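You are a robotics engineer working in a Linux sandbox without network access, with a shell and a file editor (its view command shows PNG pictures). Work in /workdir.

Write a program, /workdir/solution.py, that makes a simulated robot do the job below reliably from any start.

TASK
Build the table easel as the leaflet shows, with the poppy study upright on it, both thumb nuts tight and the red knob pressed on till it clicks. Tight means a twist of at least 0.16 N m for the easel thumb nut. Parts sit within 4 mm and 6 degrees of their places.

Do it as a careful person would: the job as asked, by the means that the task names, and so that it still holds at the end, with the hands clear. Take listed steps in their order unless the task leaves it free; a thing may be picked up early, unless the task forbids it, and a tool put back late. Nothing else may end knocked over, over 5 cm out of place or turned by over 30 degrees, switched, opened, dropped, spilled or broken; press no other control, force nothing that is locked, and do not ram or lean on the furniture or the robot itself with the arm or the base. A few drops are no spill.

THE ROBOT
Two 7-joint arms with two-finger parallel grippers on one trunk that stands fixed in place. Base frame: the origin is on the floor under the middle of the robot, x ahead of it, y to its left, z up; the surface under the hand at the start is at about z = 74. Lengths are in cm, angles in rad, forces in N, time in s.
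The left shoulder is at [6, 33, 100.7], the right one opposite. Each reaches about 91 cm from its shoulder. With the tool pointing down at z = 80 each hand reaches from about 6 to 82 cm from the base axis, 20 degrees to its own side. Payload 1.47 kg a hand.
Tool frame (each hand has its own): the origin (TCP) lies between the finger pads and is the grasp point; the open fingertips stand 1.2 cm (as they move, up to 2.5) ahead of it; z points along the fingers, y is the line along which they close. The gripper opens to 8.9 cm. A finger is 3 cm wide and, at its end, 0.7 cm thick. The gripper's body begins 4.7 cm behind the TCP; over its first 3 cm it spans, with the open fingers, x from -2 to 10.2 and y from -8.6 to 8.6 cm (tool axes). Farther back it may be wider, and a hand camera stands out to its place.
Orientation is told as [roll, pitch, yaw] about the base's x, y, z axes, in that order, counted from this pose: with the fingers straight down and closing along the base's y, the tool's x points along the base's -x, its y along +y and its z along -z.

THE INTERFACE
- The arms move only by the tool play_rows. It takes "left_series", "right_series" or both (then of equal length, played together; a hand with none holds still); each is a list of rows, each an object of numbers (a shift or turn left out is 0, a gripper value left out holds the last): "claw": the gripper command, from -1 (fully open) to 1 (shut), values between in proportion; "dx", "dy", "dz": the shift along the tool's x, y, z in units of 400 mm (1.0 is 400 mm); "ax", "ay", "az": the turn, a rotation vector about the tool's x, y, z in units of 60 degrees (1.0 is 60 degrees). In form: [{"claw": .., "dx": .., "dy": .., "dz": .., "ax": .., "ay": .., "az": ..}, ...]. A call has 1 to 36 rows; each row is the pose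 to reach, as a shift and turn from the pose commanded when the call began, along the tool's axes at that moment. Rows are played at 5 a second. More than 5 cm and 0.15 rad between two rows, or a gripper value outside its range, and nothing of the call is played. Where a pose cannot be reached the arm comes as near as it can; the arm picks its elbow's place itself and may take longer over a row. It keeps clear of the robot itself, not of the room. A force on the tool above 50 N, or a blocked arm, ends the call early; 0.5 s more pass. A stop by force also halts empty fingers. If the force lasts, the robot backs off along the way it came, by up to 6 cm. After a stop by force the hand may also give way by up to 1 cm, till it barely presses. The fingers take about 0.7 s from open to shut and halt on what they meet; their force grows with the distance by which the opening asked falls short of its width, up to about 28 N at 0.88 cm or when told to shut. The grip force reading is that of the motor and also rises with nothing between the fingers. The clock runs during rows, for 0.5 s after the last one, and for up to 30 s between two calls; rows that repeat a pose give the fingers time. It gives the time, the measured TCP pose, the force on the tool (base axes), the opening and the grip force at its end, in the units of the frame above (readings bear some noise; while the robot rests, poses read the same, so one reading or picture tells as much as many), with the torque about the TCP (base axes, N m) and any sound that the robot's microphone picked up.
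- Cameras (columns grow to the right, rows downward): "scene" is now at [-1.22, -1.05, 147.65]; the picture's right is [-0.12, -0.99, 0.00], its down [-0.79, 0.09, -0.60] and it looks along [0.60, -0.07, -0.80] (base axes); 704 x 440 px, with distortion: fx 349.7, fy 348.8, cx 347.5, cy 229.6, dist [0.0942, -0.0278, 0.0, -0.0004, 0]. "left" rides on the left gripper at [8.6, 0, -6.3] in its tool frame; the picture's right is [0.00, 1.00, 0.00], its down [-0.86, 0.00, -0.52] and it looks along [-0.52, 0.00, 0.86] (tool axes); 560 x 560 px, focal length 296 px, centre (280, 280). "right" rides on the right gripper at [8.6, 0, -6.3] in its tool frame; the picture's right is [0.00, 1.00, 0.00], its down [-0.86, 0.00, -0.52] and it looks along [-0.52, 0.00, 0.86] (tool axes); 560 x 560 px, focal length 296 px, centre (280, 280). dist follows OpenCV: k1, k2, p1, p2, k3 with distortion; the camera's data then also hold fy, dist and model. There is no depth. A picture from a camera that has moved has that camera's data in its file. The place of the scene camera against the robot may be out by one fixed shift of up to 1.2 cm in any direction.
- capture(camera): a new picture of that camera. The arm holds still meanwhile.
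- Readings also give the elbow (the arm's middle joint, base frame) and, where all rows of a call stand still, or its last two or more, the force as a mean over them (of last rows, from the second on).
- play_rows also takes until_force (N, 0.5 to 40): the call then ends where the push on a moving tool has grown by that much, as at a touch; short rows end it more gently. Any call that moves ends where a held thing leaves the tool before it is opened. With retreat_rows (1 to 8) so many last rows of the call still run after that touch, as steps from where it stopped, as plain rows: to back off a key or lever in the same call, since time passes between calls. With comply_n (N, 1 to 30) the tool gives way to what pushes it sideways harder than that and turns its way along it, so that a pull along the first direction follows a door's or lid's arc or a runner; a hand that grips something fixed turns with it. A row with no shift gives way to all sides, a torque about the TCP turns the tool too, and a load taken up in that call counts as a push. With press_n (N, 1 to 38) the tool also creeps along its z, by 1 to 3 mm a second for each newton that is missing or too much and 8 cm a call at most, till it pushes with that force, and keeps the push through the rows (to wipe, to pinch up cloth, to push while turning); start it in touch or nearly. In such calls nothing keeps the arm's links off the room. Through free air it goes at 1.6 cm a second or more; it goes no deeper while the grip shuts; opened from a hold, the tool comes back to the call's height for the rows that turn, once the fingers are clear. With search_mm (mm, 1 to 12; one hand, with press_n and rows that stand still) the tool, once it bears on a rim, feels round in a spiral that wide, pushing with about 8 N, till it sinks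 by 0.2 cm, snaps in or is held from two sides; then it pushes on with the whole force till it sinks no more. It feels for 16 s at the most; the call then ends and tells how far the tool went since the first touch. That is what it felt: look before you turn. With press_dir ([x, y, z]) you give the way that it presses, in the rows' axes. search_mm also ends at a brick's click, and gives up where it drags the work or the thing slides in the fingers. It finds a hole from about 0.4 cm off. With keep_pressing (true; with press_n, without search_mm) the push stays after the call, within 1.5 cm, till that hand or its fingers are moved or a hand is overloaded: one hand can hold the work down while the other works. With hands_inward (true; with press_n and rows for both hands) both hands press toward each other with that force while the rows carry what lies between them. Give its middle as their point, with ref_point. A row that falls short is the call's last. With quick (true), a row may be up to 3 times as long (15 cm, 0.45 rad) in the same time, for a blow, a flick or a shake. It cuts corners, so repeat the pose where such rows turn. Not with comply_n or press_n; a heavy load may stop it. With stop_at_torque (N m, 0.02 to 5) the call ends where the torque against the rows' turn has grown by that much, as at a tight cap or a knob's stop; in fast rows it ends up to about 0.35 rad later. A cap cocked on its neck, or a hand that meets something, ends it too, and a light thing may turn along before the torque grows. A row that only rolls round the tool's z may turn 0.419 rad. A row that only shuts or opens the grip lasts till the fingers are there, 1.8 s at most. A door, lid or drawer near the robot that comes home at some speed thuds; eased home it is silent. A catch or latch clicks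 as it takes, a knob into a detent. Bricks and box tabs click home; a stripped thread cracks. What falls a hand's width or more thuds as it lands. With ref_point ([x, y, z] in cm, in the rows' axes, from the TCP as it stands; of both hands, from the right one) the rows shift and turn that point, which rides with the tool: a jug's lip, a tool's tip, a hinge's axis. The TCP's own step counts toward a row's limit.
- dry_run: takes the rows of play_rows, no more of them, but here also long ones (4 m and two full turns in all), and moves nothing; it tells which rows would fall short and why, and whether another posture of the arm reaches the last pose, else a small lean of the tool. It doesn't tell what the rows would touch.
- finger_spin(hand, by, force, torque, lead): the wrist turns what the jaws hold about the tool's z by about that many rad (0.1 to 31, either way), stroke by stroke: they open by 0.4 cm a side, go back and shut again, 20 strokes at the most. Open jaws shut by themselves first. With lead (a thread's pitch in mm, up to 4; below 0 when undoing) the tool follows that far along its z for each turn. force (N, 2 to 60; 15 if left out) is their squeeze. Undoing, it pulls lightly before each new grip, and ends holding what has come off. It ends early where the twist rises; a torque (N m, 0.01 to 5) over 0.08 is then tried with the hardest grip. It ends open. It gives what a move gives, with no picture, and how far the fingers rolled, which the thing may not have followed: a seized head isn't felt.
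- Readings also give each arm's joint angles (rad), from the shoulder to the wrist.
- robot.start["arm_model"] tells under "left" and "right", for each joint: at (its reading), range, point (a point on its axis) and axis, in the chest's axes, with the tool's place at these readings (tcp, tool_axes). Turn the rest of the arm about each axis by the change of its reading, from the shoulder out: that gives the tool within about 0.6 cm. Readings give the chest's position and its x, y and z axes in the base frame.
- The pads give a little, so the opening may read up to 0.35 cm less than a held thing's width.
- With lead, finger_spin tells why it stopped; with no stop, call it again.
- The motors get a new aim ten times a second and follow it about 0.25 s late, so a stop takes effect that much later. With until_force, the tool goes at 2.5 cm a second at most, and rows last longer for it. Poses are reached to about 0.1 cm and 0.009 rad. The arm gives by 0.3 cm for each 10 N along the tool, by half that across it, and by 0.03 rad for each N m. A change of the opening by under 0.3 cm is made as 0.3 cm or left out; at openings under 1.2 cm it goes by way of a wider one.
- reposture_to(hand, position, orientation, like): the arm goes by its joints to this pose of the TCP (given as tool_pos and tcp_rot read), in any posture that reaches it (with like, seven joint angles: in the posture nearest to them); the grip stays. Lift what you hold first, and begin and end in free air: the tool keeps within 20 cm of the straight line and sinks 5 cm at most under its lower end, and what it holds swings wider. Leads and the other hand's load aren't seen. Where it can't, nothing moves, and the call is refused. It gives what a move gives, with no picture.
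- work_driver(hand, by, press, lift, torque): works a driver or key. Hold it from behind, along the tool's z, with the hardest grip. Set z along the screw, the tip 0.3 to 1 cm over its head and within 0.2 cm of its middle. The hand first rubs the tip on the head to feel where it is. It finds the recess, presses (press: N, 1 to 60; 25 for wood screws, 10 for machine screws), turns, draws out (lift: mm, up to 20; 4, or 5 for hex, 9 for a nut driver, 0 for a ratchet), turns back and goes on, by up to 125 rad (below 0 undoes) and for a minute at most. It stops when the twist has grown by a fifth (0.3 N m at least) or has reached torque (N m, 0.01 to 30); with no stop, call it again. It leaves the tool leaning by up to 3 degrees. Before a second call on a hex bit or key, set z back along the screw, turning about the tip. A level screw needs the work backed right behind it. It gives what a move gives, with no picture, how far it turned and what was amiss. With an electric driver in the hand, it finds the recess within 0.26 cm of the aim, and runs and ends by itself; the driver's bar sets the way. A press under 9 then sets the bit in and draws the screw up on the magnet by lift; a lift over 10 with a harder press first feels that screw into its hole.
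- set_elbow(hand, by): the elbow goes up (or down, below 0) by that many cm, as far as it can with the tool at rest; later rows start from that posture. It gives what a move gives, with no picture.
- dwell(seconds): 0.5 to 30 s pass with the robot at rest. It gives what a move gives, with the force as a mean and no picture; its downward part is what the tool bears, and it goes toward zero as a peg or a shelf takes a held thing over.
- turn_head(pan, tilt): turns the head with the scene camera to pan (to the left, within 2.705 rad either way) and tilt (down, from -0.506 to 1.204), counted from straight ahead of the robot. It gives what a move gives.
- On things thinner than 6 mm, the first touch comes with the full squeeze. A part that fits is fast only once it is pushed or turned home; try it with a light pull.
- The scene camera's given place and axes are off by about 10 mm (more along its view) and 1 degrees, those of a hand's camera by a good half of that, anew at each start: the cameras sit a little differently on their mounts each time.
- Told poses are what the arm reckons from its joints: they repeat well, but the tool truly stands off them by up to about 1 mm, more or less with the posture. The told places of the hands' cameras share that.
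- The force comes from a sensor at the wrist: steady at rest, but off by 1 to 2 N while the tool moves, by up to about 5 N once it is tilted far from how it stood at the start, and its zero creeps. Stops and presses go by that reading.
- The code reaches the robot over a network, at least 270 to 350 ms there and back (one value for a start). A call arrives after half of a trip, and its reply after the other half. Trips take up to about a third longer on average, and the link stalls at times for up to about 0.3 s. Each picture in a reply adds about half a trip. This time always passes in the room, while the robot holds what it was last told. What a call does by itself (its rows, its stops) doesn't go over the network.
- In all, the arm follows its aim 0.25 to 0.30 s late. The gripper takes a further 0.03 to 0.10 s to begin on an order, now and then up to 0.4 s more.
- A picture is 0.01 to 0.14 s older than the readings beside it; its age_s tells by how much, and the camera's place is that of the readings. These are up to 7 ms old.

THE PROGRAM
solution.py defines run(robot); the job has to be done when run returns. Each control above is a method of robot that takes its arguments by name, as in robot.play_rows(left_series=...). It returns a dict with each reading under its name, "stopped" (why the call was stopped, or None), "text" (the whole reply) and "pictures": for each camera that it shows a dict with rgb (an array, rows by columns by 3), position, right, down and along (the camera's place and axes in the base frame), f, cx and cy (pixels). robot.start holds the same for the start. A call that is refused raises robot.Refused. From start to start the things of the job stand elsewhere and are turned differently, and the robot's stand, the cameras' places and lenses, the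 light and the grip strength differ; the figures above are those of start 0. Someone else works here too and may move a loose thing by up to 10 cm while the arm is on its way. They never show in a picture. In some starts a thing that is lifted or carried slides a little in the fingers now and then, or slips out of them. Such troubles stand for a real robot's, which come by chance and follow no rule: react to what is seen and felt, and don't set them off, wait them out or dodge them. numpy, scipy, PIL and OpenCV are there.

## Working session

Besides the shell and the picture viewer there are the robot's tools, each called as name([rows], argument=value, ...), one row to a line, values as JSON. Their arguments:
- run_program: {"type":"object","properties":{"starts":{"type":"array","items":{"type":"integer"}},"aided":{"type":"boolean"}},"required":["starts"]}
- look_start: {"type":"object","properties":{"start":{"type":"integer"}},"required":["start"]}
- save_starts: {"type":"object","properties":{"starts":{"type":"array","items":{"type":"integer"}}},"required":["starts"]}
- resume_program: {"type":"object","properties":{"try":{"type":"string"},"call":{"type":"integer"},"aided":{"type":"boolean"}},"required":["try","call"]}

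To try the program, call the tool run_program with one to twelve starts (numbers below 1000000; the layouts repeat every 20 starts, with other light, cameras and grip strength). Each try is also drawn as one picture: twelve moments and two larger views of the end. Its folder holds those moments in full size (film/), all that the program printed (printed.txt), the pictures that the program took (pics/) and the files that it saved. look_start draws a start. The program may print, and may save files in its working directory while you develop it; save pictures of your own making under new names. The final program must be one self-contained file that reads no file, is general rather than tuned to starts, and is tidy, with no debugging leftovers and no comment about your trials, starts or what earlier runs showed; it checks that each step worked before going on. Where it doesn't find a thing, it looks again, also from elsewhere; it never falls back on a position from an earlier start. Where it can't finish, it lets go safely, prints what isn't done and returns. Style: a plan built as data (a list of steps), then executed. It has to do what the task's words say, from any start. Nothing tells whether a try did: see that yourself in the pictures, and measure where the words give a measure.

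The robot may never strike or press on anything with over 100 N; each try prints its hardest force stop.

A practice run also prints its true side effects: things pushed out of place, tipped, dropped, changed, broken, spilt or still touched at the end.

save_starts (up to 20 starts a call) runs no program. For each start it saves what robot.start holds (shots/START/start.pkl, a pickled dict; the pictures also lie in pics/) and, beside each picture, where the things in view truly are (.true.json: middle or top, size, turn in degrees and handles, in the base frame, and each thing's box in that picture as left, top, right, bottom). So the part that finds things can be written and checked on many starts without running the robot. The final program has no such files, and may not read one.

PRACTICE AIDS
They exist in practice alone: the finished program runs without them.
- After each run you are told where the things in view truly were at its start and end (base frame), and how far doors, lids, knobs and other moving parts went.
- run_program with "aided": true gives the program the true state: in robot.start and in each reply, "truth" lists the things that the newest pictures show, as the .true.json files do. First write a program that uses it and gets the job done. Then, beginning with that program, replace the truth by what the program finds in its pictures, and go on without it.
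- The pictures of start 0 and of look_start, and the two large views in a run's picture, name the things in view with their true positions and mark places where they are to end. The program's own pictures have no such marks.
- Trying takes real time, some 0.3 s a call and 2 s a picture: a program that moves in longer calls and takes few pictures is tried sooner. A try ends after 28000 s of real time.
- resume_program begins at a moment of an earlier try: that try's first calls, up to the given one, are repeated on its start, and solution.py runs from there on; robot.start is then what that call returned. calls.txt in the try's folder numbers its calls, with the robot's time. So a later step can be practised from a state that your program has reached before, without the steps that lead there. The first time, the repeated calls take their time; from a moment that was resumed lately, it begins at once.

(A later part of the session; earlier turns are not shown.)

```bash
cd /workdir; cat > ih.py <<'E'
import sys,re,glob,numpy as np
np.set_printoptions(precision=2,suppress=True,linewidth=200)
tot=0
for d in sorted(glob.glob(f'runs/{sys.argv[1]}_*')):
    picks=[]
    for l in open(d+'/dbg.txt'):
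        w=l.split()
        if len(w)<3 or not w[0].isdigit(): continue
        t=' '.join(w[2:])
        if t.startswith('grasp'): picks.append((w[0],t[6:24],[]))
        elif t.startswith('measured'): m=w[-1]; sup=re.search(r'\] ([01]\.\d+)',t)[1]
        elif t.startswith('in hand') and picks: picks[-1][2].append((w[0],m,sup,np.array([float(x) for x in t[9:-1].split()])))
    for c,name,s in picks:
        tot+=bool(s)
        if s and max((abs(v[3])/[.17,.17,.17,.04,.04,.04]).max() for v in s)>1:
            print(d.split('start')[1],c,name,' | '.join(f'{a} {m} {sup[:4]} {v}' for a,m,sup,v in s[:4]))
print(tot)
E
python3 ih.py 016 | cut -c1-260 | grep -v " pot " ; python3 ih.py 016 | grep " pot " | head -3 | cut -c1-200
```

```text
20 321 rail right 0 0.180 330 #81 0.98 [ 0.05  0.07 -0.03  0.    0.   -0.  ] | 337 #82 0.93 [ 0.04  0.1   0.   -0.   -0.   -0.  ] | 340 #83 0.98 [ 0.01  0.1   0.02  0.01 -0.   -0.  ] | 343 #84 0.98 [ 0.01  0.1   0.03  0.01 -0.    0.  ]
21 133 brace left 0 0.290 142 #35 0.89 [ 0.04 -0.06 -0.01  0.   -0.   -0.  ] | 146 #36 0.82 [ 0.17 -0.08 -0.13 -0.01  0.   -0.  ] | 149 #37 0.92 [ 0.07 -0.07 -0.03 -0.01 -0.01 -0.01] | 152 #38 0.93 [ 0.07 -0.07 -0.04 -0.01 -0.01 -0.01]
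25 96 upright left 0 0.2 104 #26 0.56 [ 0.04 -0.    0.04 -0.   -0.   -0.  ] | 110 #29 0.62 [ 0.2  -0.    0.01 -0.    0.   -0.  ] | 113 #32 0.60 [ 0.02 -0.01  0.05 -0.    0.   -0.  ] | 116 #35 0.55 [ 0.13 -0.01  0.02 -0.    0.   -0.  ]
25 270 ledge right 1 0.10 281 #73 0.82 [ 0.33 -0.03 -0.35 -0.03  0.01 -0.  ] | 287 #74 0.93 [ 0.33 -0.01 -0.37 -0.02  0.    0.  ] | 290 #75 0.93 [ 0.34 -0.01 -0.41 -0.01  0.   -0.  ] | 293 #76 0.93 [ 0.34 -0.01 -0.4  -0.01  0.    0.  ]
25 343 rail right 3 0.200 352 #91 0.92 [ 0.25  0.08 -0.46 -0.01 -0.01 -0.  ] | 359 #92 0.91 [ 0.27  0.07 -0.51 -0.01  0.   -0.  ] | 362 #93 0.88 [ 0.25  0.08 -0.47 -0.01  0.   -0.  ] | 365 #94 0.89 [ 0.26  0.08 -0.48 -0.01  0.   -0.  ]
25 462 nut right 0 1.220  471 #121 0.74 [ 0.    0.   -0.32 -0.   -0.04  0.  ] | 477 #123 0.77 [ 0.31 -0.01 -0.33  0.    0.01  0.  ] | 480 #124 0.74 [ 0.03 -0.   -0.02  0.    0.   -0.  ]
25 489 study right 9 0.08 497 #128 0.77 [-0.   -0.01  0.06  0.   -0.01 -0.  ] | 501 #129 0.78 [ 0.2   0.04 -0.01  0.    0.01 -0.01] | 504 #130 0.87 [ 0.07  0.02 -0.21 -0.01  0.01 -0.  ] | 507 #131 0.93 [-0.01  0.01 -0.32 -0.01  0.01 -0.  ]
25 555 knob right 0 0.140 564 #147 0.75 [ 0.35  0.01 -0.58  0.    0.01 -0.  ] | 570 #150 0.67 [ 0.03 -0.   -0.01 -0.   -0.    0.  ] | 573 #153 0.70 [-0.    0.01  0.03  0.   -0.    0.  ] | 576 #156 0.65 [-0.01  0.01  0.03 -0.   -0.    0.  ]
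28 321 rail left 0 0.090  332 #77 1.00 [-0.08  0.02  0.03 -0.   -0.    0.  ] | 338 #78 0.94 [-0.08  0.02  0.02 -0.   -0.    0.01] | 341 #79 0.94 [-0.08  0.02  0.01 -0.01  0.    0.01] | 344 #80 0.95 [-0.09  0.02  0.03 -0.01 -0.    0.  ]
30 284 mast left 0 0.310  293 #64 1.00 [-0.05  0.03  0.01  0.   -0.    0.  ] | 299 #65 0.86 [-0.03  0.04  0.03 -0.01 -0.    0.  ] | 302 #66 0.95 [-0.03  0.04  0.02 -0.03 -0.01  0.01] | 305 #67 0.95 [-0.03  0.04  0.02 -0.03 -0.01  0.01]
37 188 pin left 0 0.730 [ 199 #47 0.74 [-0.07 -0.01 -0.04 -0.    0.02 -0.01] | 203 #48 0.85 [ 0.09  0.02  0.05 -0.   -0.01 -0.01] | 206 #49 1.00 [ 0.06  0.01  0.07  0.   -0.01  0.  ] | 218 #52 0.65 [ 0.08 -0.04  0.07 -0.    0.   -0.  ]
37 258 ledge right 4 0.08 269 #84 0.75 [ 0.02 -0.06 -0.03  0.    0.01  0.01] | 275 #85 0.90 [-0.01 -0.06 -0.02 -0.01  0.01  0.01] | 278 #87 0.85 [-0.08 -0.07  0.15  0.02  0.16  0.01] | 281 #90 0.20 [ 0.2  -0.1   0.1  -0.01 -0.01  0.01]
37 308 ledge left 3 0.220 317 #105 0.96 [ 0.03  0.07  0.03 -0.01 -0.    0.01] | 324 #106 0.82 [0.03 0.07 0.39 0.01 0.   0.01] | 327 #109 0.78 [-0.12  0.08  1.03 -0.06 -0.33 -0.01] | 330 #111 0.79 [-0.04  0.08  0.2  -0.05 -0.14  0.  ]
37 355 ledge left 3 0.080 364 #120 0.87 [-0.06 -0.01  0.06 -0.01  0.01  0.  ] | 369 #121 0.82 [-0.07 -0.01  0.07 -0.01  0.01  0.  ] | 372 #122 0.84 [-0.07 -0.01  0.07 -0.01  0.01  0.  ] | 375 #123 0.85 [-0.06 -0.01  0.06 -0.01  0.01  0.  ]
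38 108 brace left 0 0.350 117 #24 0.96 [ 0.1   0.01 -0.01 -0.   -0.01  0.  ] | 122 #25 0.89 [ 0.19 -0.01 -0.09 -0.01 -0.   -0.  ] | 125 #26 0.91 [ 0.15 -0.   -0.06 -0.01 -0.01  0.  ] | 128 #27 0.83 [ 0.18  0.01 -0.09 -0.01 -0.    0.  ]
38 151 brace left 0 0.160 161 #35 1.00 [-0.05 -0.03  0.06 -0.   -0.01 -0.  ] | 166 #36 0.87 [ 0.06 -0.07 -0.03 -0.03  0.    0.  ] | 169 #37 0.86 [ 0.24 -0.02  0.25  0.    0.   -0.  ] | 172 #38 0.92 [ 0.24 -0.07  0.25  0.   -0.   -0.  ]
39 267 mast left 0 0.210  276 #63 0.99 [-0.02  0.03  0.05  0.   -0.01  0.01] | 286 #64 0.96 [-0.2   0.04  0.05 -0.   -0.01  0.01] | 289 #65 0.95 [-0.08  0.04  0.07 -0.   -0.01  0.01] | 292 #66 0.97 [-0.08  0.04  0.08 -0.   -0.01  0.  ]
125
25 636 pot right 1 1.290  645 #177 1.00 [ 0.36  0.04 -0.62  0.   -0.01  0.  ] | 647 #178 0.99 [-0.    0.04  0.01  0.   -0.    0.  ]
25 651 pot right 1 0.350  660 #182 0.98 [ 0.37  0.02 -0.6   0.   -0.01  0.  ] | 662 #183 0.97 [ 0.01  0.02 -0.02  0.   -0.    0.  ]
25 666 pot right 1 0.340  675 #187 1.00 [ 0.35  0.03 -0.59 -0.   -0.02  0.  ] | 677 #188 0.97 [ 0.01  0.03 -0.01  0.    0.    0.  ]
```

```bash
cd /workdir; for n in 25 20 28 30 33 37; do echo == $n; grep -E " base [01]\.|missing" runs/016_start$n/dbg.txt | cut -c1-200; done; python3 - <<'E'
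from dev import *
exec(source('a'))
for d in sorted(glob.glob('runs/016_*')):
    if os.path.exists(d+'/state_stock.pkl'):
        st=pickle.load(open(d+'/state_stock.pkl','rb')); print(d[-2:],[to_twist(m) for m in st['mounts']])
E
```

```text
== 25
  12   30.1 base 0.614 [0.600 0.610 0.630 0.610 0.610 0.620]
  12   30.1 base 0.989 [1.000 1.000 1.000 0.960 1.000 0.970]
  17   38.9 base 0.611 [0.600 0.620 0.600 0.620 0.600 0.580 0.630 0.610]
  17   38.9 base 0.996 [1.000 1.000 1.000 0.960 1.000 1.000 1.000 1.000]
  17   38.9 missing []
== 20
  12   30.0 base 0.631 [0.560 0.690 0.590 0.660 0.650 0.630]
  12   30.0 base 0.958 [0.710 0.920 1.000 0.960 0.990 1.000]
  17   38.9 base 0.649 [0.760 0.750 0.590 0.670 0.670 0.630 0.660 0.620]
  17   38.9 base 0.999 [0.960 1.000 1.000 1.000 1.000 1.000 1.000 1.000]
  17   38.9 missing []
== 28
  12   29.9 base 0.607 [0.670 0.580 0.610 0.600 0.600 0.600]
  12   29.9 base 0.984 [1.000 0.970 1.000 0.930 0.990 0.990]
  17   37.5 base 0.621 [0.660 0.590 0.610 0.610 0.600 0.610 0.640 0.630]
  17   37.5 base 0.993 [1.000 0.990 1.000 0.940 0.990 0.990 1.000 1.000]
  17   37.5 missing []
== 30
  12   30.3 base 0.632 [0.690 0.650 0.620 0.630 0.590 0.640]
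  12   30.3 base 0.988 [0.950 1.000 1.000 0.960 0.980 1.000]
  17   38.0 base 0.643 [0.720 0.600 0.620 0.640 0.610 0.640 0.670 0.650]
  17   38.0 base 0.997 [1.000 1.000 1.000 0.960 0.990 1.000 1.000 1.000]
  17   38.0 missing []
== 33
  12   30.8 base 0.618 [0.620 0.600 0.630 0.630 0.620 0.620]
  12   30.8 base 0.996 [0.970 1.000 1.000 1.000 1.000 1.000]
  17   38.6 base 0.632 [0.640 0.600 0.660 0.630 0.620 0.620 0.660 0.620]
  17   38.6 base 0.999 [0.990 1.000 1.000 1.000 1.000 1.000 1.000 1.000]
  17   38.6 missing [stand study]
  29   79.3 missing [stand study]
  42  110.4 missing [stand study]
== 37
  12   31.9 base 0.603 [0.620 0.630 0.620 0.510 0.650 0.560]
  12   31.9 base 0.952 [0.990 1.000 1.000 0.730 0.950 0.950]
  17   40.3 base 0.630 [0.610 0.640 0.610 0.680 0.690 0.570 0.630 0.640]
  17   40.3 base 0.999 [1.000 1.000 1.000 0.990 1.000 1.000 1.000 1.000]
  17   40.3 missing []
20 [array([-0.708,  0.372,  0.004,  0.002, -0.007,  0.005]), array([ 0.141,  0.352, -0.957, -0.006,  0.006, -0.005])]
21 [array([-0.393, -0.142,  0.996, -0.003, -0.001,  0.   ]), array([ 0.296,  0.084, -0.106,  0.007,  0.002, -0.008])]
25 [array([-0.081, -0.463,  0.84 ,  0.002,  0.004, -0.003]), array([-0.299, -0.025, -2.224,  0.001, -0.003, -0.   ])]
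28 [array([ 0.3  , -0.39 , -0.091, -0.01 ,  0.004,  0.014]), array([ 0.156, -0.429, -0.335,  0.004,  0.005,  0.   ])]
30 [array([-0.51 ,  0.127,  0.206,  0.009,  0.001,  0.007]), array([-0.121, -0.13 , -0.971, -0.   ,  0.002,  0.004])]
31 [array([-0.157, -0.364, -0.277,  0.006,  0.004, -0.004]), array([ 0.288, -0.144,  0.718, -0.002,  0.008, -0.003])]
32 [array([ 0.503, -0.09 ,  0.022, -0.007,  0.003,  0.   ]), array([-0.07 , -0.731, -0.994,  0.004,  0.006, -0.011])]
35 [array([ 0.241,  0.423, -0.539,  0.006, -0.008,  0.01 ]), array([-0.415,  0.111, -0.403, -0.001,  0.001,  0.007])]
37 [array([ 0.255,  0.008,  0.739,  0.009, -0.005, -0.009]), array([0.933, 0.149, 0.217, 0.001, 0.012, 0.001])]
38 [array([-0.327, -0.499, -0.011, -0.007, -0.001,  0.004]), array([ 0.445,  0.265, -0.118,  0.005, -0.001,  0.   ])]
39 [array([ 0.099, -0.004, -0.075, -0.007,  0.01 ,  0.005]), array([-0.169,  0.215, -0.544, -0.002,  0.003,  0.009])]
```

```bash
cd /workdir; python3 sh.py 016_start25 c2 c5 c7 c10 c13 c15 c17 c18 c19 c20 -s 0.75 -f 2>&1 | tail -1; head -24 runs/016_start25/calls.txt | tr '\n' ';'
```

```text
KeyError: 'file'
1 1.4 s reposture_to;2 1.8 s capture;3 8.6 s reposture_to;4 8.9 s capture;5 12.1 s reposture_to;6 12.5 s capture;7 19.6 s reposture_to;8 19.9 s capture;9 26.4 s reposture_to;10 26.7 s capture;11 30.1 s reposture_to;12 30.4 s capture;13 33.5 s reposture_to;14 33.9 s capture;15 36.2 s reposture_to;16 38.9 s reposture_to;17 39.2 s capture;18 52.9 s reposture_to;19 55.7 s reposture_to;20 56.0 s capture;21 57.8 s play_rows;22 60.7 s play_rows;23 61.1 s capture;24 62.8 s play_rows;
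```

```bash
cd /workdir; cat > rp.py <<'E'
"""replay helpers: rebuilds views from a run's log"""
from dev import *
VERB=[1]
def LOG(*a):
    if VERB[0]: print(*[np.round(x,3).tolist() if isinstance(x,(float,np.ndarray,np.floating)) else x for x in a])
def SHOW(*a): return ''
exec(compile(source(),'all.py','exec')); open('all.py','w').write(source())
class Replay:
    class Refused(Exception): pass
    def __init__(s,d):
        s.d=d if d.startswith('runs') else 'runs/'+d; s.o=log(s.d); s.start=s.o[0][3]; s.L={e[0]:e for e in s.o}
        s.b=Builder(s)
    def state(s,name):
        st=pickle.load(open(f'{s.d}/state_{name}.pkl','rb')); b=s.b; sc=b.scene
        for t,(c,g,o,seat) in zip(sc.things,st['things']):
            t.carrier=sc.base if c=='base' else None; t.offset=o; t.seat=seat
            if g is not None: t.guess=Guess(g[1]); t.guess.T=g[0]
        sc.top,sc.bare,sc.near_edge,b.site=st['top'],st['bare'],st['edge'],st['site']
        b.built={k:sc.things[i] for k,i in st['built'].items()}
        for a,T in zip(b.arms,st['mounts']): a.mount.T=T
        s.at(st['call']); return b
    def at(s,n):
        e=[e for e in s.o if e[0]<=n and isinstance(e[3],dict) and 'left_tool_pos' in e[3]][-1]
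        for a in s.b.arms: a.read(e[3]); a.aim=a.tool
    def capture(s,camera): return {'pictures':{camera:picture(s.d,s.L[s.n])}}
    def view(s,n):
        s.at(n); s.n=n; arm=s.b.arms[s.L[n][2]['camera']=='right']; v=arm.capture(s.b.other(arm)); v.call=n; v.side=arm.side; return v
    def captures(s,a=0,b=1e9): return [e[0] for e in s.o if e[1]=='capture' and a<=e[0]<=b]
E
python3 - <<'E'
from rp import *
r=Replay('016_start25'); vs=[r.view(n) for n in r.captures(0,17)]
print([(v.side,v.f,v.centre) for v in vs][::3]); print(r.L[2][3]['pictures']['left'].keys())
sc=r.b.scene; sc.calibrate(vs); print([to_twist(a.mount.T) for a in r.b.arms],sc.base.T[:3,3])
sc.calibrate(vs); print([to_twist(a.mount.T) for a in r.b.arms],sc.base.T[:3,3])
for s in sc.sightings(sc.base,vs): s.match(2); print(s.view.side,len(s),support([s]),np.round(np.linalg.norm(s.view.T[:3,3]-sc.base.T[:3,3]),1),np.std(s.miss[abs(s.miss)<1.5]).round(2))
E
```

```text
[('left', 296.3, array([279.5, 279.5])), ('right', 296.3, array([279.5, 279.5])), ('right', 296.3, array([279.5, 279.5]))]
dict_keys(['position', 'right', 'down', 'along', 'f', 'cx', 'cy', 'age_s'])
base 0.619 [0.61, 0.62, 0.63, 0.61, 0.61, 0.62, 0.64, 0.61]
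base 0.995 [1.0, 1.0, 1.0, 0.98, 1.0, 0.97, 1.0, 1.0]
[array([-0.077, -0.46 ,  0.887,  0.002,  0.004, -0.002]), array([-0.284,  0.005, -2.219,  0.001, -0.003, -0.   ])] [51.667 -8.977 73.999]
base 0.613 [0.6, 0.62, 0.6, 0.62, 0.6, 0.6, 0.63, 0.61]
base 0.997 [1.0, 1.0, 1.0, 0.97, 0.99, 1.0, 1.0, 1.0]
[array([-0.084, -0.466,  0.89 ,  0.001,  0.004, -0.003]), array([-0.284,  0.009, -2.224,  0.001, -0.003, -0.   ])] [51.668 -8.976 73.999]
left 167 1.0 51.5 0.33
left 210 1.0 47.8 0.23
left 172 1.0 48.0 0.31
right 156 0.9807821420522836 52.8 0.44
right 200 1.0 49.0 0.34
right 170 1.0 48.9 0.28
right 307 0.996742671009772 33.7 0.37
left 329 0.9908814589665653 31.3 0.48
```

```bash
cd /workdir; cat > q1.py <<'E'
from rp import *
VERB[0]=0
for run in sys.argv[1:]:
  r=Replay(run); vs=[r.view(n) for n in r.captures(0,17)]; sc=r.b.scene; r.state('stock'); f0=vs[0].f
  for side in('left','right'):
    for k in (0.98,0.99,0.995,1,1.005,1.01,1.02):
        r.state('stock')
        for v in vs: v.f=f0*(k if v.side==side else 1); v.chain[1].T=v.chain[1].home=SAME; v.chain[1].cov=Guess(cm=.03,rad=.001).cov
        for it in range(2):
            for a in r.b.arms: a.mount.home=a.mount.T; a.mount.cov=Guess(cm=2,rad=.05).cov
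            things=[t for t in sc.known() if t.kind.colour in('beech','walnut')]
            for t in things: t.guess.doubt((.3,.3,.005),(.001,.001,.02))
            for v in vs: v.chain[1].home=SAME; v.chain[1].cov=Guess(cm=.03,rad=.001).cov
            seen=[s for t in things for s in sc.sightings(t,vs)]
            fit(seen,[t.guess for t in things]+[a.mount for a in r.b.arms]+[v.chain[1] for v in vs],reaches=(4,3,2.5,1.8))
        m=np.concatenate([s.miss for s in seen if s.view.side==side and len(s)]); a=r.b.arms[side=='right']
        print(run,side,k,to_twist(a.mount.T),round(np.mean(np.minimum(m**2,1)),4))
E
python3 q1.py 016_start25
```

```text
016_start25 left 0.98 [-0.08  -0.535  1.536 -0.001  0.004 -0.002] 0.3038
016_start25 left 0.99 [-0.077 -0.454  1.205  0.002  0.004 -0.003] 0.1614
016_start25 left 0.995 [-0.074 -0.479  1.032  0.001  0.004 -0.003] 0.1572
016_start25 left 1 [-0.071 -0.505  0.859  0.001  0.004 -0.003] 0.1549
016_start25 left 1.005 [-0.068 -0.531  0.686 -0.     0.004 -0.003] 0.1533
016_start25 left 1.01 [-0.066 -0.555  0.514 -0.001  0.004 -0.003] 0.1531
016_start25 left 1.02 [-0.071 -0.543  0.198  0.001  0.003 -0.005] 0.2734
016_start25 right 0.98 [-0.227  0.158 -1.502  0.006 -0.005 -0.   ] 0.2214
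016_start25 right 0.99 [-0.265  0.109 -1.864  0.004 -0.004 -0.   ] 0.2
016_start25 right 0.995 [-0.272  0.073 -2.043  0.003 -0.004 -0.   ] 0.1955
016_start25 right 1 [-0.271  0.071 -2.224  0.003 -0.004 -0.   ] 0.1921
016_start25 right 1.005 [-0.274  0.047 -2.405  0.002 -0.004 -0.   ] 0.1897
016_start25 right 1.01 [-0.278  0.015 -2.585  0.002 -0.003 -0.   ] 0.1902
016_start25 right 1.02 [-0.296 -0.05  -2.943 -0.    -0.003 -0.   ] 0.1906
```

```bash
cd /workdir; cat > q1.py <<'E'
from rp import *
ims=[]
for run,side in (('016_start25','right'),('016_start25','left'),('016_start20','right'),('016_start39','right'),('016_start21','left'),('016_start32','right')):
    r=Replay(run); r.state('stock'); v=[v for v in map(r.view,r.captures(0,17)) if v.side==side][0]
    im=cv2.resize(v.rgb[:,:,::-1],None,fx=1.5,fy=1.5,interpolation=cv2.INTER_CUBIC); im=(255*(im/255.)**.6).astype(np.uint8).copy()
    for c in hand_boxes(8.88)[:4].at(v.chain[0]).corners():
        p=(v.project(c)[0]+.5)*1.5-.5
        cv2.polylines(im,[np.int32(cv2.convexHull(np.float32(p))*16)],True,(0,255,0),1,cv2.LINE_AA,4)
    ims.append(im[420:])
tile(ims,'v/s.png',1700,range(6))
E
python3 q1.py
```

```text
(no output)
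```

View /workdir/v/s.png

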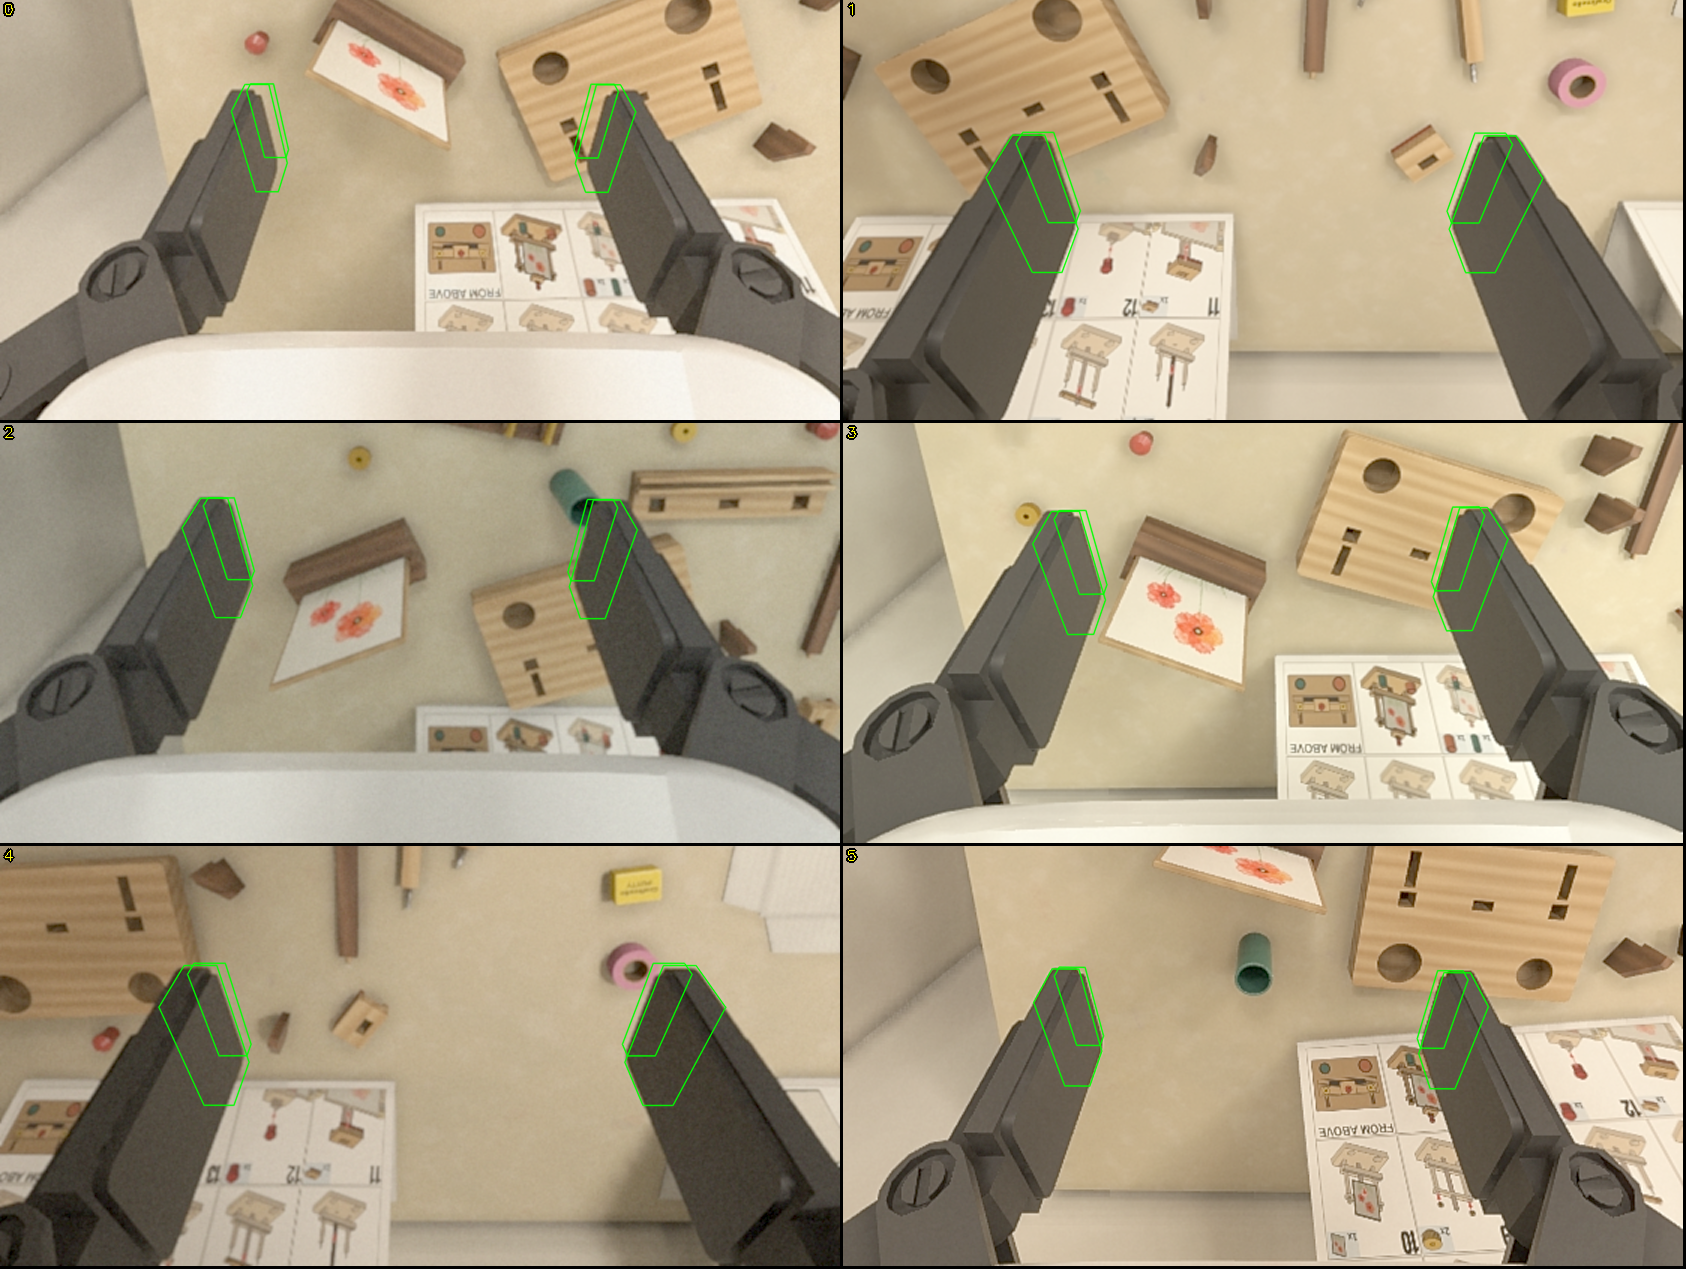

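```bash
cd /workdir; cat > q2.py <<'E'
from ed import *
sub('d_vision.py','''    def __init__(self, picture, chain, robot):
        self.rgb = np.asarray(picture["rgb"])[..., :3]
        self.chain, self.robot = chain, robot
        self.f = float(picture["f"])
''','''    def __init__(self, picture, chain, lens, robot):
        self.rgb = np.asarray(picture["rgb"])[..., :3]
        self.chain, self.lens, self.robot = chain, lens, robot
        self.told_f = float(picture["f"])
''')
sub('d_vision.py','''    def project(self, points):''','''    @property
    def f(self):
        return self.told_f * (1 + self.lens.T[0, 3])

    def project(self, points):''')
sub('d_vision.py','''    """One picture, with the chain of poses that leads to its camera."""''','''    """One picture, with the chain of poses that leads to its camera. The lens is a guess whose
    shift along x stands for the relative error of the told focal length."""''')
sub('d_vision.py','''        return self.view.f * flat + self.view.centre, normals, J''','''        if self.view.lens in free:
            J[:, 6 * free.index(self.view.lens)] = self.view.told_f * (normals * flat).sum(1)
        return self.view.f * flat + self.view.centre, normals, J''')
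sub('e_arm.py','''rad=0.01)
        self.load,''','''rad=0.01)
        self.lens = Guess(cm=0.015)
        self.load,''')
sub('e_arm.py','[CAMERA, self.mount], robot)','[CAMERA, self.mount], self.lens, robot)')
E
python3 q2.py; cat > q1.py <<'E'
from rp import *
VERB[0]=0
for run in sys.argv[1:]:
  r=Replay(run); sc=r.b.scene; r.state('stock')
  # views up to each arm's first grasp; things moved by then are left out
  txt=open(r.d+'/dbg.txt').read().split('\n'); g=[(int(l.split()[0]),l.split()[3],l.split()[4]) for l in txt if ' grasp ' in l[:20]]
  ends=[int(l.split()[0]) for l in txt if 'still there' in l]
  vs=[r.view(n) for n in r.captures(0,17)]
  things=[t for t in sc.known() if t.kind.colour in('beech','walnut')]
  pairs=[(t,v) for t in things for v in vs]; used=set()
  for c,name,side in g:
      e=min([x for x in ends if x>c] or [0]); nx=min([x[0] for x in g if x[0]>c] or [1e9])
      if e>nx or not e or name not in('base','ledge','rail','upright','mast'): continue
      near=[r.view(n) for n in r.captures(c+1,e)]
      if len(near)!=2: continue
      t=min(sc.every(name),key=lambda t:np.linalg.norm(t.T[:3,3]-near[1].chain[0][:3,3]))
      if t in used or np.linalg.norm((t.T[:3,3]-near[1].chain[0][:3,3])[:2])>15: continue
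      used.add(t); pairs+=[(t,v) for v in near]; vs+=near
  before=[to_twist(a.mount.T)[2] for a in r.b.arms]
  for it in range(3):
      for a in r.b.arms: a.mount.home=SAME; a.mount.cov=Guess(cm=2,rad=.05).cov; a.lens.home=SAME; a.lens.cov=Guess(cm=.05).cov
      for t in things: t.guess.doubt((.3,.3,.005),(.001,.001,.02))
      for v in vs: v.chain[1].home=SAME; v.chain[1].cov=Guess(cm=.05,rad=.002).cov
      seen=[s for t,v in pairs for s in sc.sightings(t,[v])]
      fit(seen,[t.guess for t in things]+[x for a in r.b.arms for x in(a.mount,a.lens)]+[v.chain[1] for v in vs],reaches=(12,8,5,3,1.8) if it==0 else (3,1.8))
  for a,z in zip(r.b.arms,before): print(run,a.side,'near',sum(v.side==a.side for v in vs)-4,'z was %.2f now %.2f'%(z,a.mount.T[2,3]),'f %.4f +- %.4f'%(a.lens.T[0,3],a.lens.cov[0,0]**.5))
E
python3 q1.py 016_start25 016_start20 016_start39 016_start28 016_start30 016_start21 016_start37 016_start35
```

```text
016_start25 left near 4 z was 0.84 now 0.65 f 0.0063 +- 0.0017
016_start25 right near 6 z was -2.22 now -2.18 f -0.0004 +- 0.0016
016_start20 left near 4 z was 0.00 now 0.01 f 0.0008 +- 0.0018
016_start20 right near 6 z was -0.96 now -0.97 f 0.0014 +- 0.0014
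016_start39 left near 6 z was -0.08 now -0.05 f 0.0011 +- 0.0015
016_start39 right near 6 z was -0.54 now -0.60 f 0.0017 +- 0.0014
016_start28 left near 4 z was -0.09 now -0.07 f 0.0008 +- 0.0015
016_start28 right near 6 z was -0.33 now -0.34 f 0.0011 +- 0.0013
016_start30 left near 6 z was 0.21 now 0.17 f 0.0018 +- 0.0016
016_start30 right near 4 z was -0.97 now -0.94 f -0.0001 +- 0.0015
016_start21 left near 2 z was 1.00 now 0.97 f 0.0008 +- 0.0017
016_start21 right near 4 z was -0.11 now -0.11 f 0.0009 +- 0.0015
016_start37 left near 4 z was 0.74 now 0.74 f 0.0007 +- 0.0015
016_start37 right near 2 z was 0.22 now 0.28 f -0.0008 +- 0.0019
016_start35 left near 6 z was -0.54 now -0.50 f -0.0006 +- 0.0014
016_start35 right near 0 z was -0.40 now -0.75 f 0.0101 +- 0.0038
```

```bash
cd /workdir; ./lg.sh 016_start25 "STEP water" 12; python3 sh.py 016_start25 174 175 176 177 -s 1.5 -f
```

```text
 636 1322.9 ==== STEP water pot
 636 1322.9 grasp pot right 1 1.290 [ 28.295 -37.371 79.035]
 639 1328.5 measured [[pot [98] 1.000]] #174
 639 1328.5 off by [0.162 0.000]
 642 1333.2 still there 160 1.000 #175
 645 1337.2 measured [[pot [136] 0.600]] #176
 645 1337.2 measured [[pot [149] 1.000]] #177
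 645 1337.2 bounds 3
 645 1337.2 in hand [ 0.359 0.043 -0.617 0. -0.015 0.001]
 647 1339.5 measured [[pot [149] 0.990]] #178
 647 1339.5 bounds 1
 647 1339.5 in hand [-0.003 0.039 0.007 0.002 -0.001 0.002]
```

View /workdir/v/s.png

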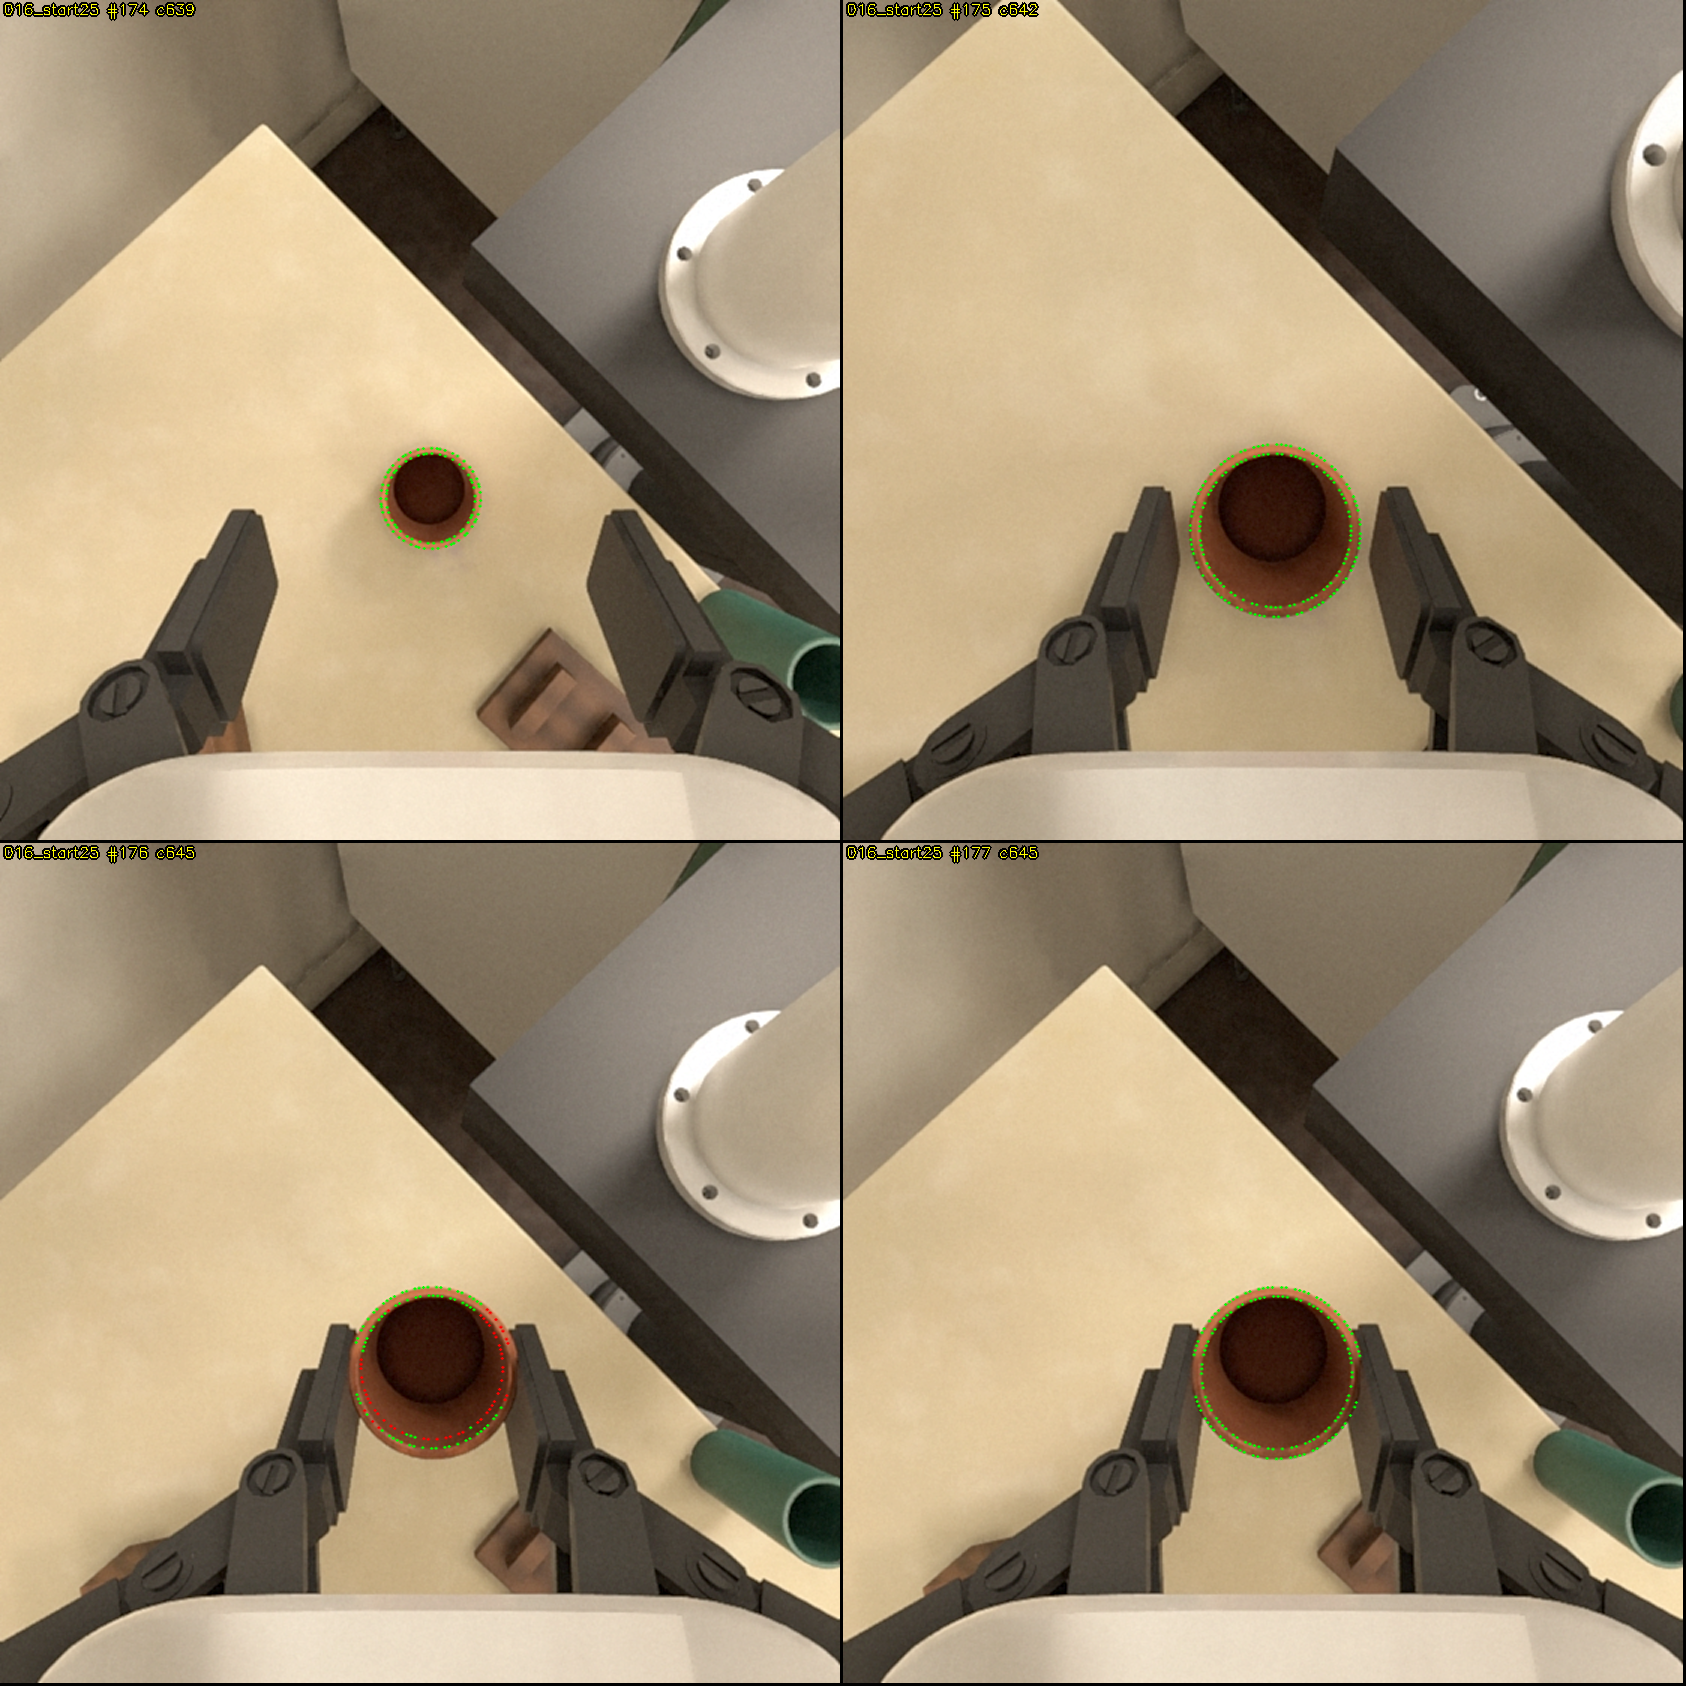

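```bash
cd /workdir; cat > q1.py <<'E'
from rp import *
for d in sorted(glob.glob('runs/016_*')):
    r=Replay(d); out=[]
    for a in r.b.arms:
        p=r.start['pictures'][a.side]; C=pose(p['position'],np.column_stack([p[k] for k in('right','down','along')]))
        out.append(to_twist(inv(CAMERA)@inv(a.tool)@C))
    print(d[-2:],*out,p['f'])
E
python3 q1.py
```

```text
20 [-0.05   0.083 -0.016  0.002  0.     0.   ] [-0.02  -0.014  0.003  0.001  0.     0.001] 296.3
21 [-0.1    0.121 -0.07  -0.    -0.    -0.   ] [-0.    -0.014  0.003 -0.    -0.001  0.   ] 296.3
25 [-0.01  -0.056 -0.139 -0.    -0.    -0.002] [-0.02  -0.042  0.688  0.001  0.001 -0.002] 296.3
28 [-0.04   0.075  0.011  0.002 -0.    -0.001] [ 0.007 -0.005  0.009  0.001 -0.     0.   ] 296.3
30 [ 0.017  0.1   -0.01  -0.001 -0.001 -0.   ] [-0.013  0.029  0.029  0.    -0.001  0.   ] 296.3
31 [-0.103  0.033 -0.074  0.001  0.001  0.002] [-0.01  -0.001  0.026  0.001  0.002  0.002] 296.3
32 [-0.08  -0.036 -0.115  0.001  0.    -0.001] [ 0.021  0.012  0.019  0.     0.    -0.   ] 296.3
33 [ 0.029  0.111  0.009  0.001  0.    -0.001] [ 0.     0.003  0.014  0.002  0.001 -0.   ] 296.3
35 [ 0.11   0.09  -0.051  0.    -0.     0.002] [ 0.01  -0.027  0.007 -0.    -0.     0.002] 296.3
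37 [-0.093  0.014 -0.062 -0.002 -0.002  0.001] [-0.037 -0.017  0.022 -0.002 -0.001  0.001] 296.3
38 [-0.033 -0.005 -0.108  0.002 -0.001  0.002] [ 0.    -0.024  0.02   0.001  0.     0.   ] 296.3
39 [ 0.03   0.101 -0.032 -0.001  0.002 -0.001] [ 0.002 -0.004  0.041 -0.001  0.002 -0.   ] 296.3
```

```bash
cd /workdir; cat > q1.py <<'E'
from rp import *
for d in ('016_start25','016_start20','016_start39'):
    r=Replay(d); out={'left':[],'right':[]}
    for n in r.captures():
        r.at(n); side=r.L[n][2]['camera']; a=r.b.arms[side=='right']
        p=r.L[n][3]['pictures'][side]; C=pose(p['position'],np.column_stack([p[k] for k in('right','down','along')]))
        out[side].append(to_twist(inv(CAMERA)@inv(a.tool)@C))
    for s,o in out.items(): print(d,s,len(o),np.mean(o,0),np.std(o,0))
print(np.array(out['left'][:12]))
print({k:v for k,v in r.L[n][3].items() if k!='pictures'})
E
python3 q1.py
```

```text
016_start25 left 142 [ 0.059  0.014 -0.04   0.001 -0.    -0.001] [0.085 0.085 0.078 0.001 0.002 0.001]
016_start25 right 228 [ 0.     0.011  0.691  0.     0.    -0.001] [0.026 0.035 0.03  0.001 0.001 0.001]
016_start20 left 108 [-0.023 -0.015 -0.054  0.     0.     0.   ] [0.066 0.062 0.045 0.001 0.001 0.001]
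016_start20 right 101 [ 0.004  0.008  0.011  0.001 -0.     0.001] [0.025 0.025 0.025 0.001 0.001 0.001]
016_start39 left 89 [-0.039  0.002 -0.07   0.001 -0.001 -0.   ] [0.07  0.048 0.043 0.001 0.001 0.001]
016_start39 right 80 [ 0.003  0.001  0.005  0.001 -0.    -0.001] [0.028 0.032 0.036 0.001 0.001 0.001]
[[ 0.087  0.107 -0.026 -0.001  0.    -0.   ]
 [ 0.073  0.031 -0.108  0.001  0.002  0.001]
 [ 0.003 -0.055 -0.079  0.002 -0.    -0.001]
 [-0.057 -0.075 -0.048  0.001 -0.001 -0.001]
 [-0.077 -0.04  -0.055  0.001  0.    -0.001]
 [-0.103  0.018 -0.054  0.001  0.    -0.002]
 [ 0.085  0.012 -0.089  0.001  0.001 -0.   ]
 [ 0.085  0.012 -0.089  0.001  0.001 -0.   ]
 [ 0.041 -0.038 -0.124  0.002  0.001 -0.002]
 [ 0.085 -0.01  -0.098  0.     0.001 -0.   ]
 [ 0.088  0.021 -0.061  0.001  0.002 -0.   ]
 [-0.083 -0.016 -0.067  0.001 -0.003 -0.002]]
{'stopped': None, 'text': 'taken', 'taken': '', 'file': 'runs/016_start39/pics/467_left.png'}
```

```bash
cd /workdir; cat > q1.py <<'E'
from rp import *
VERB[0]=0; R={}
for run in sys.argv[1:]:
 for mode in ('picture','reading'):
  r=Replay(run); sc=r.b.scene; r.state('stock'); vs=[]
  for n in r.captures(0,17):
      v=r.view(n); vs.append(v)
      if mode=='reading': v.chain[0]=r.b.arms[v.side=='right'].tool
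  things=[t for t in sc.known() if t.kind.colour in('beech','walnut')]
  for it in range(3):
      for a in r.b.arms: a.mount.home=SAME; a.mount.cov=Guess(cm=2,rad=.05).cov
      for t in things: t.guess.doubt((.3,.3,.005),(.001,.001,.02))
      for v in vs: v.chain[1].home=SAME; v.chain[1].cov=Guess(cm=.1,rad=.003).cov
      seen=[s for t in things for s in sc.sightings(t,vs)]
      fit(seen,[t.guess for t in things]+[a.mount for a in r.b.arms]+[v.chain[1] for v in vs],reaches=(8,5,3,1.8) if it==0 else (3,1.8))
  for v in vs: R.setdefault((mode,v.side),[]).append(to_twist(v.chain[1].T))
for k,v in R.items(): print(k,np.std(v,0)*[1,1,1,10,10,10])
E
python3 q1.py 016_start20 016_start39 016_start28 016_start30 016_start21 016_start37 016_start35
```

```text
('picture', 'left') [0.024 0.035 0.03  0.016 0.017 0.008]
('picture', 'right') [0.03  0.029 0.028 0.009 0.007 0.009]
('reading', 'left') [0.028 0.031 0.041 0.02  0.02  0.013]
('reading', 'right') [0.024 0.036 0.023 0.013 0.011 0.01 ]
```

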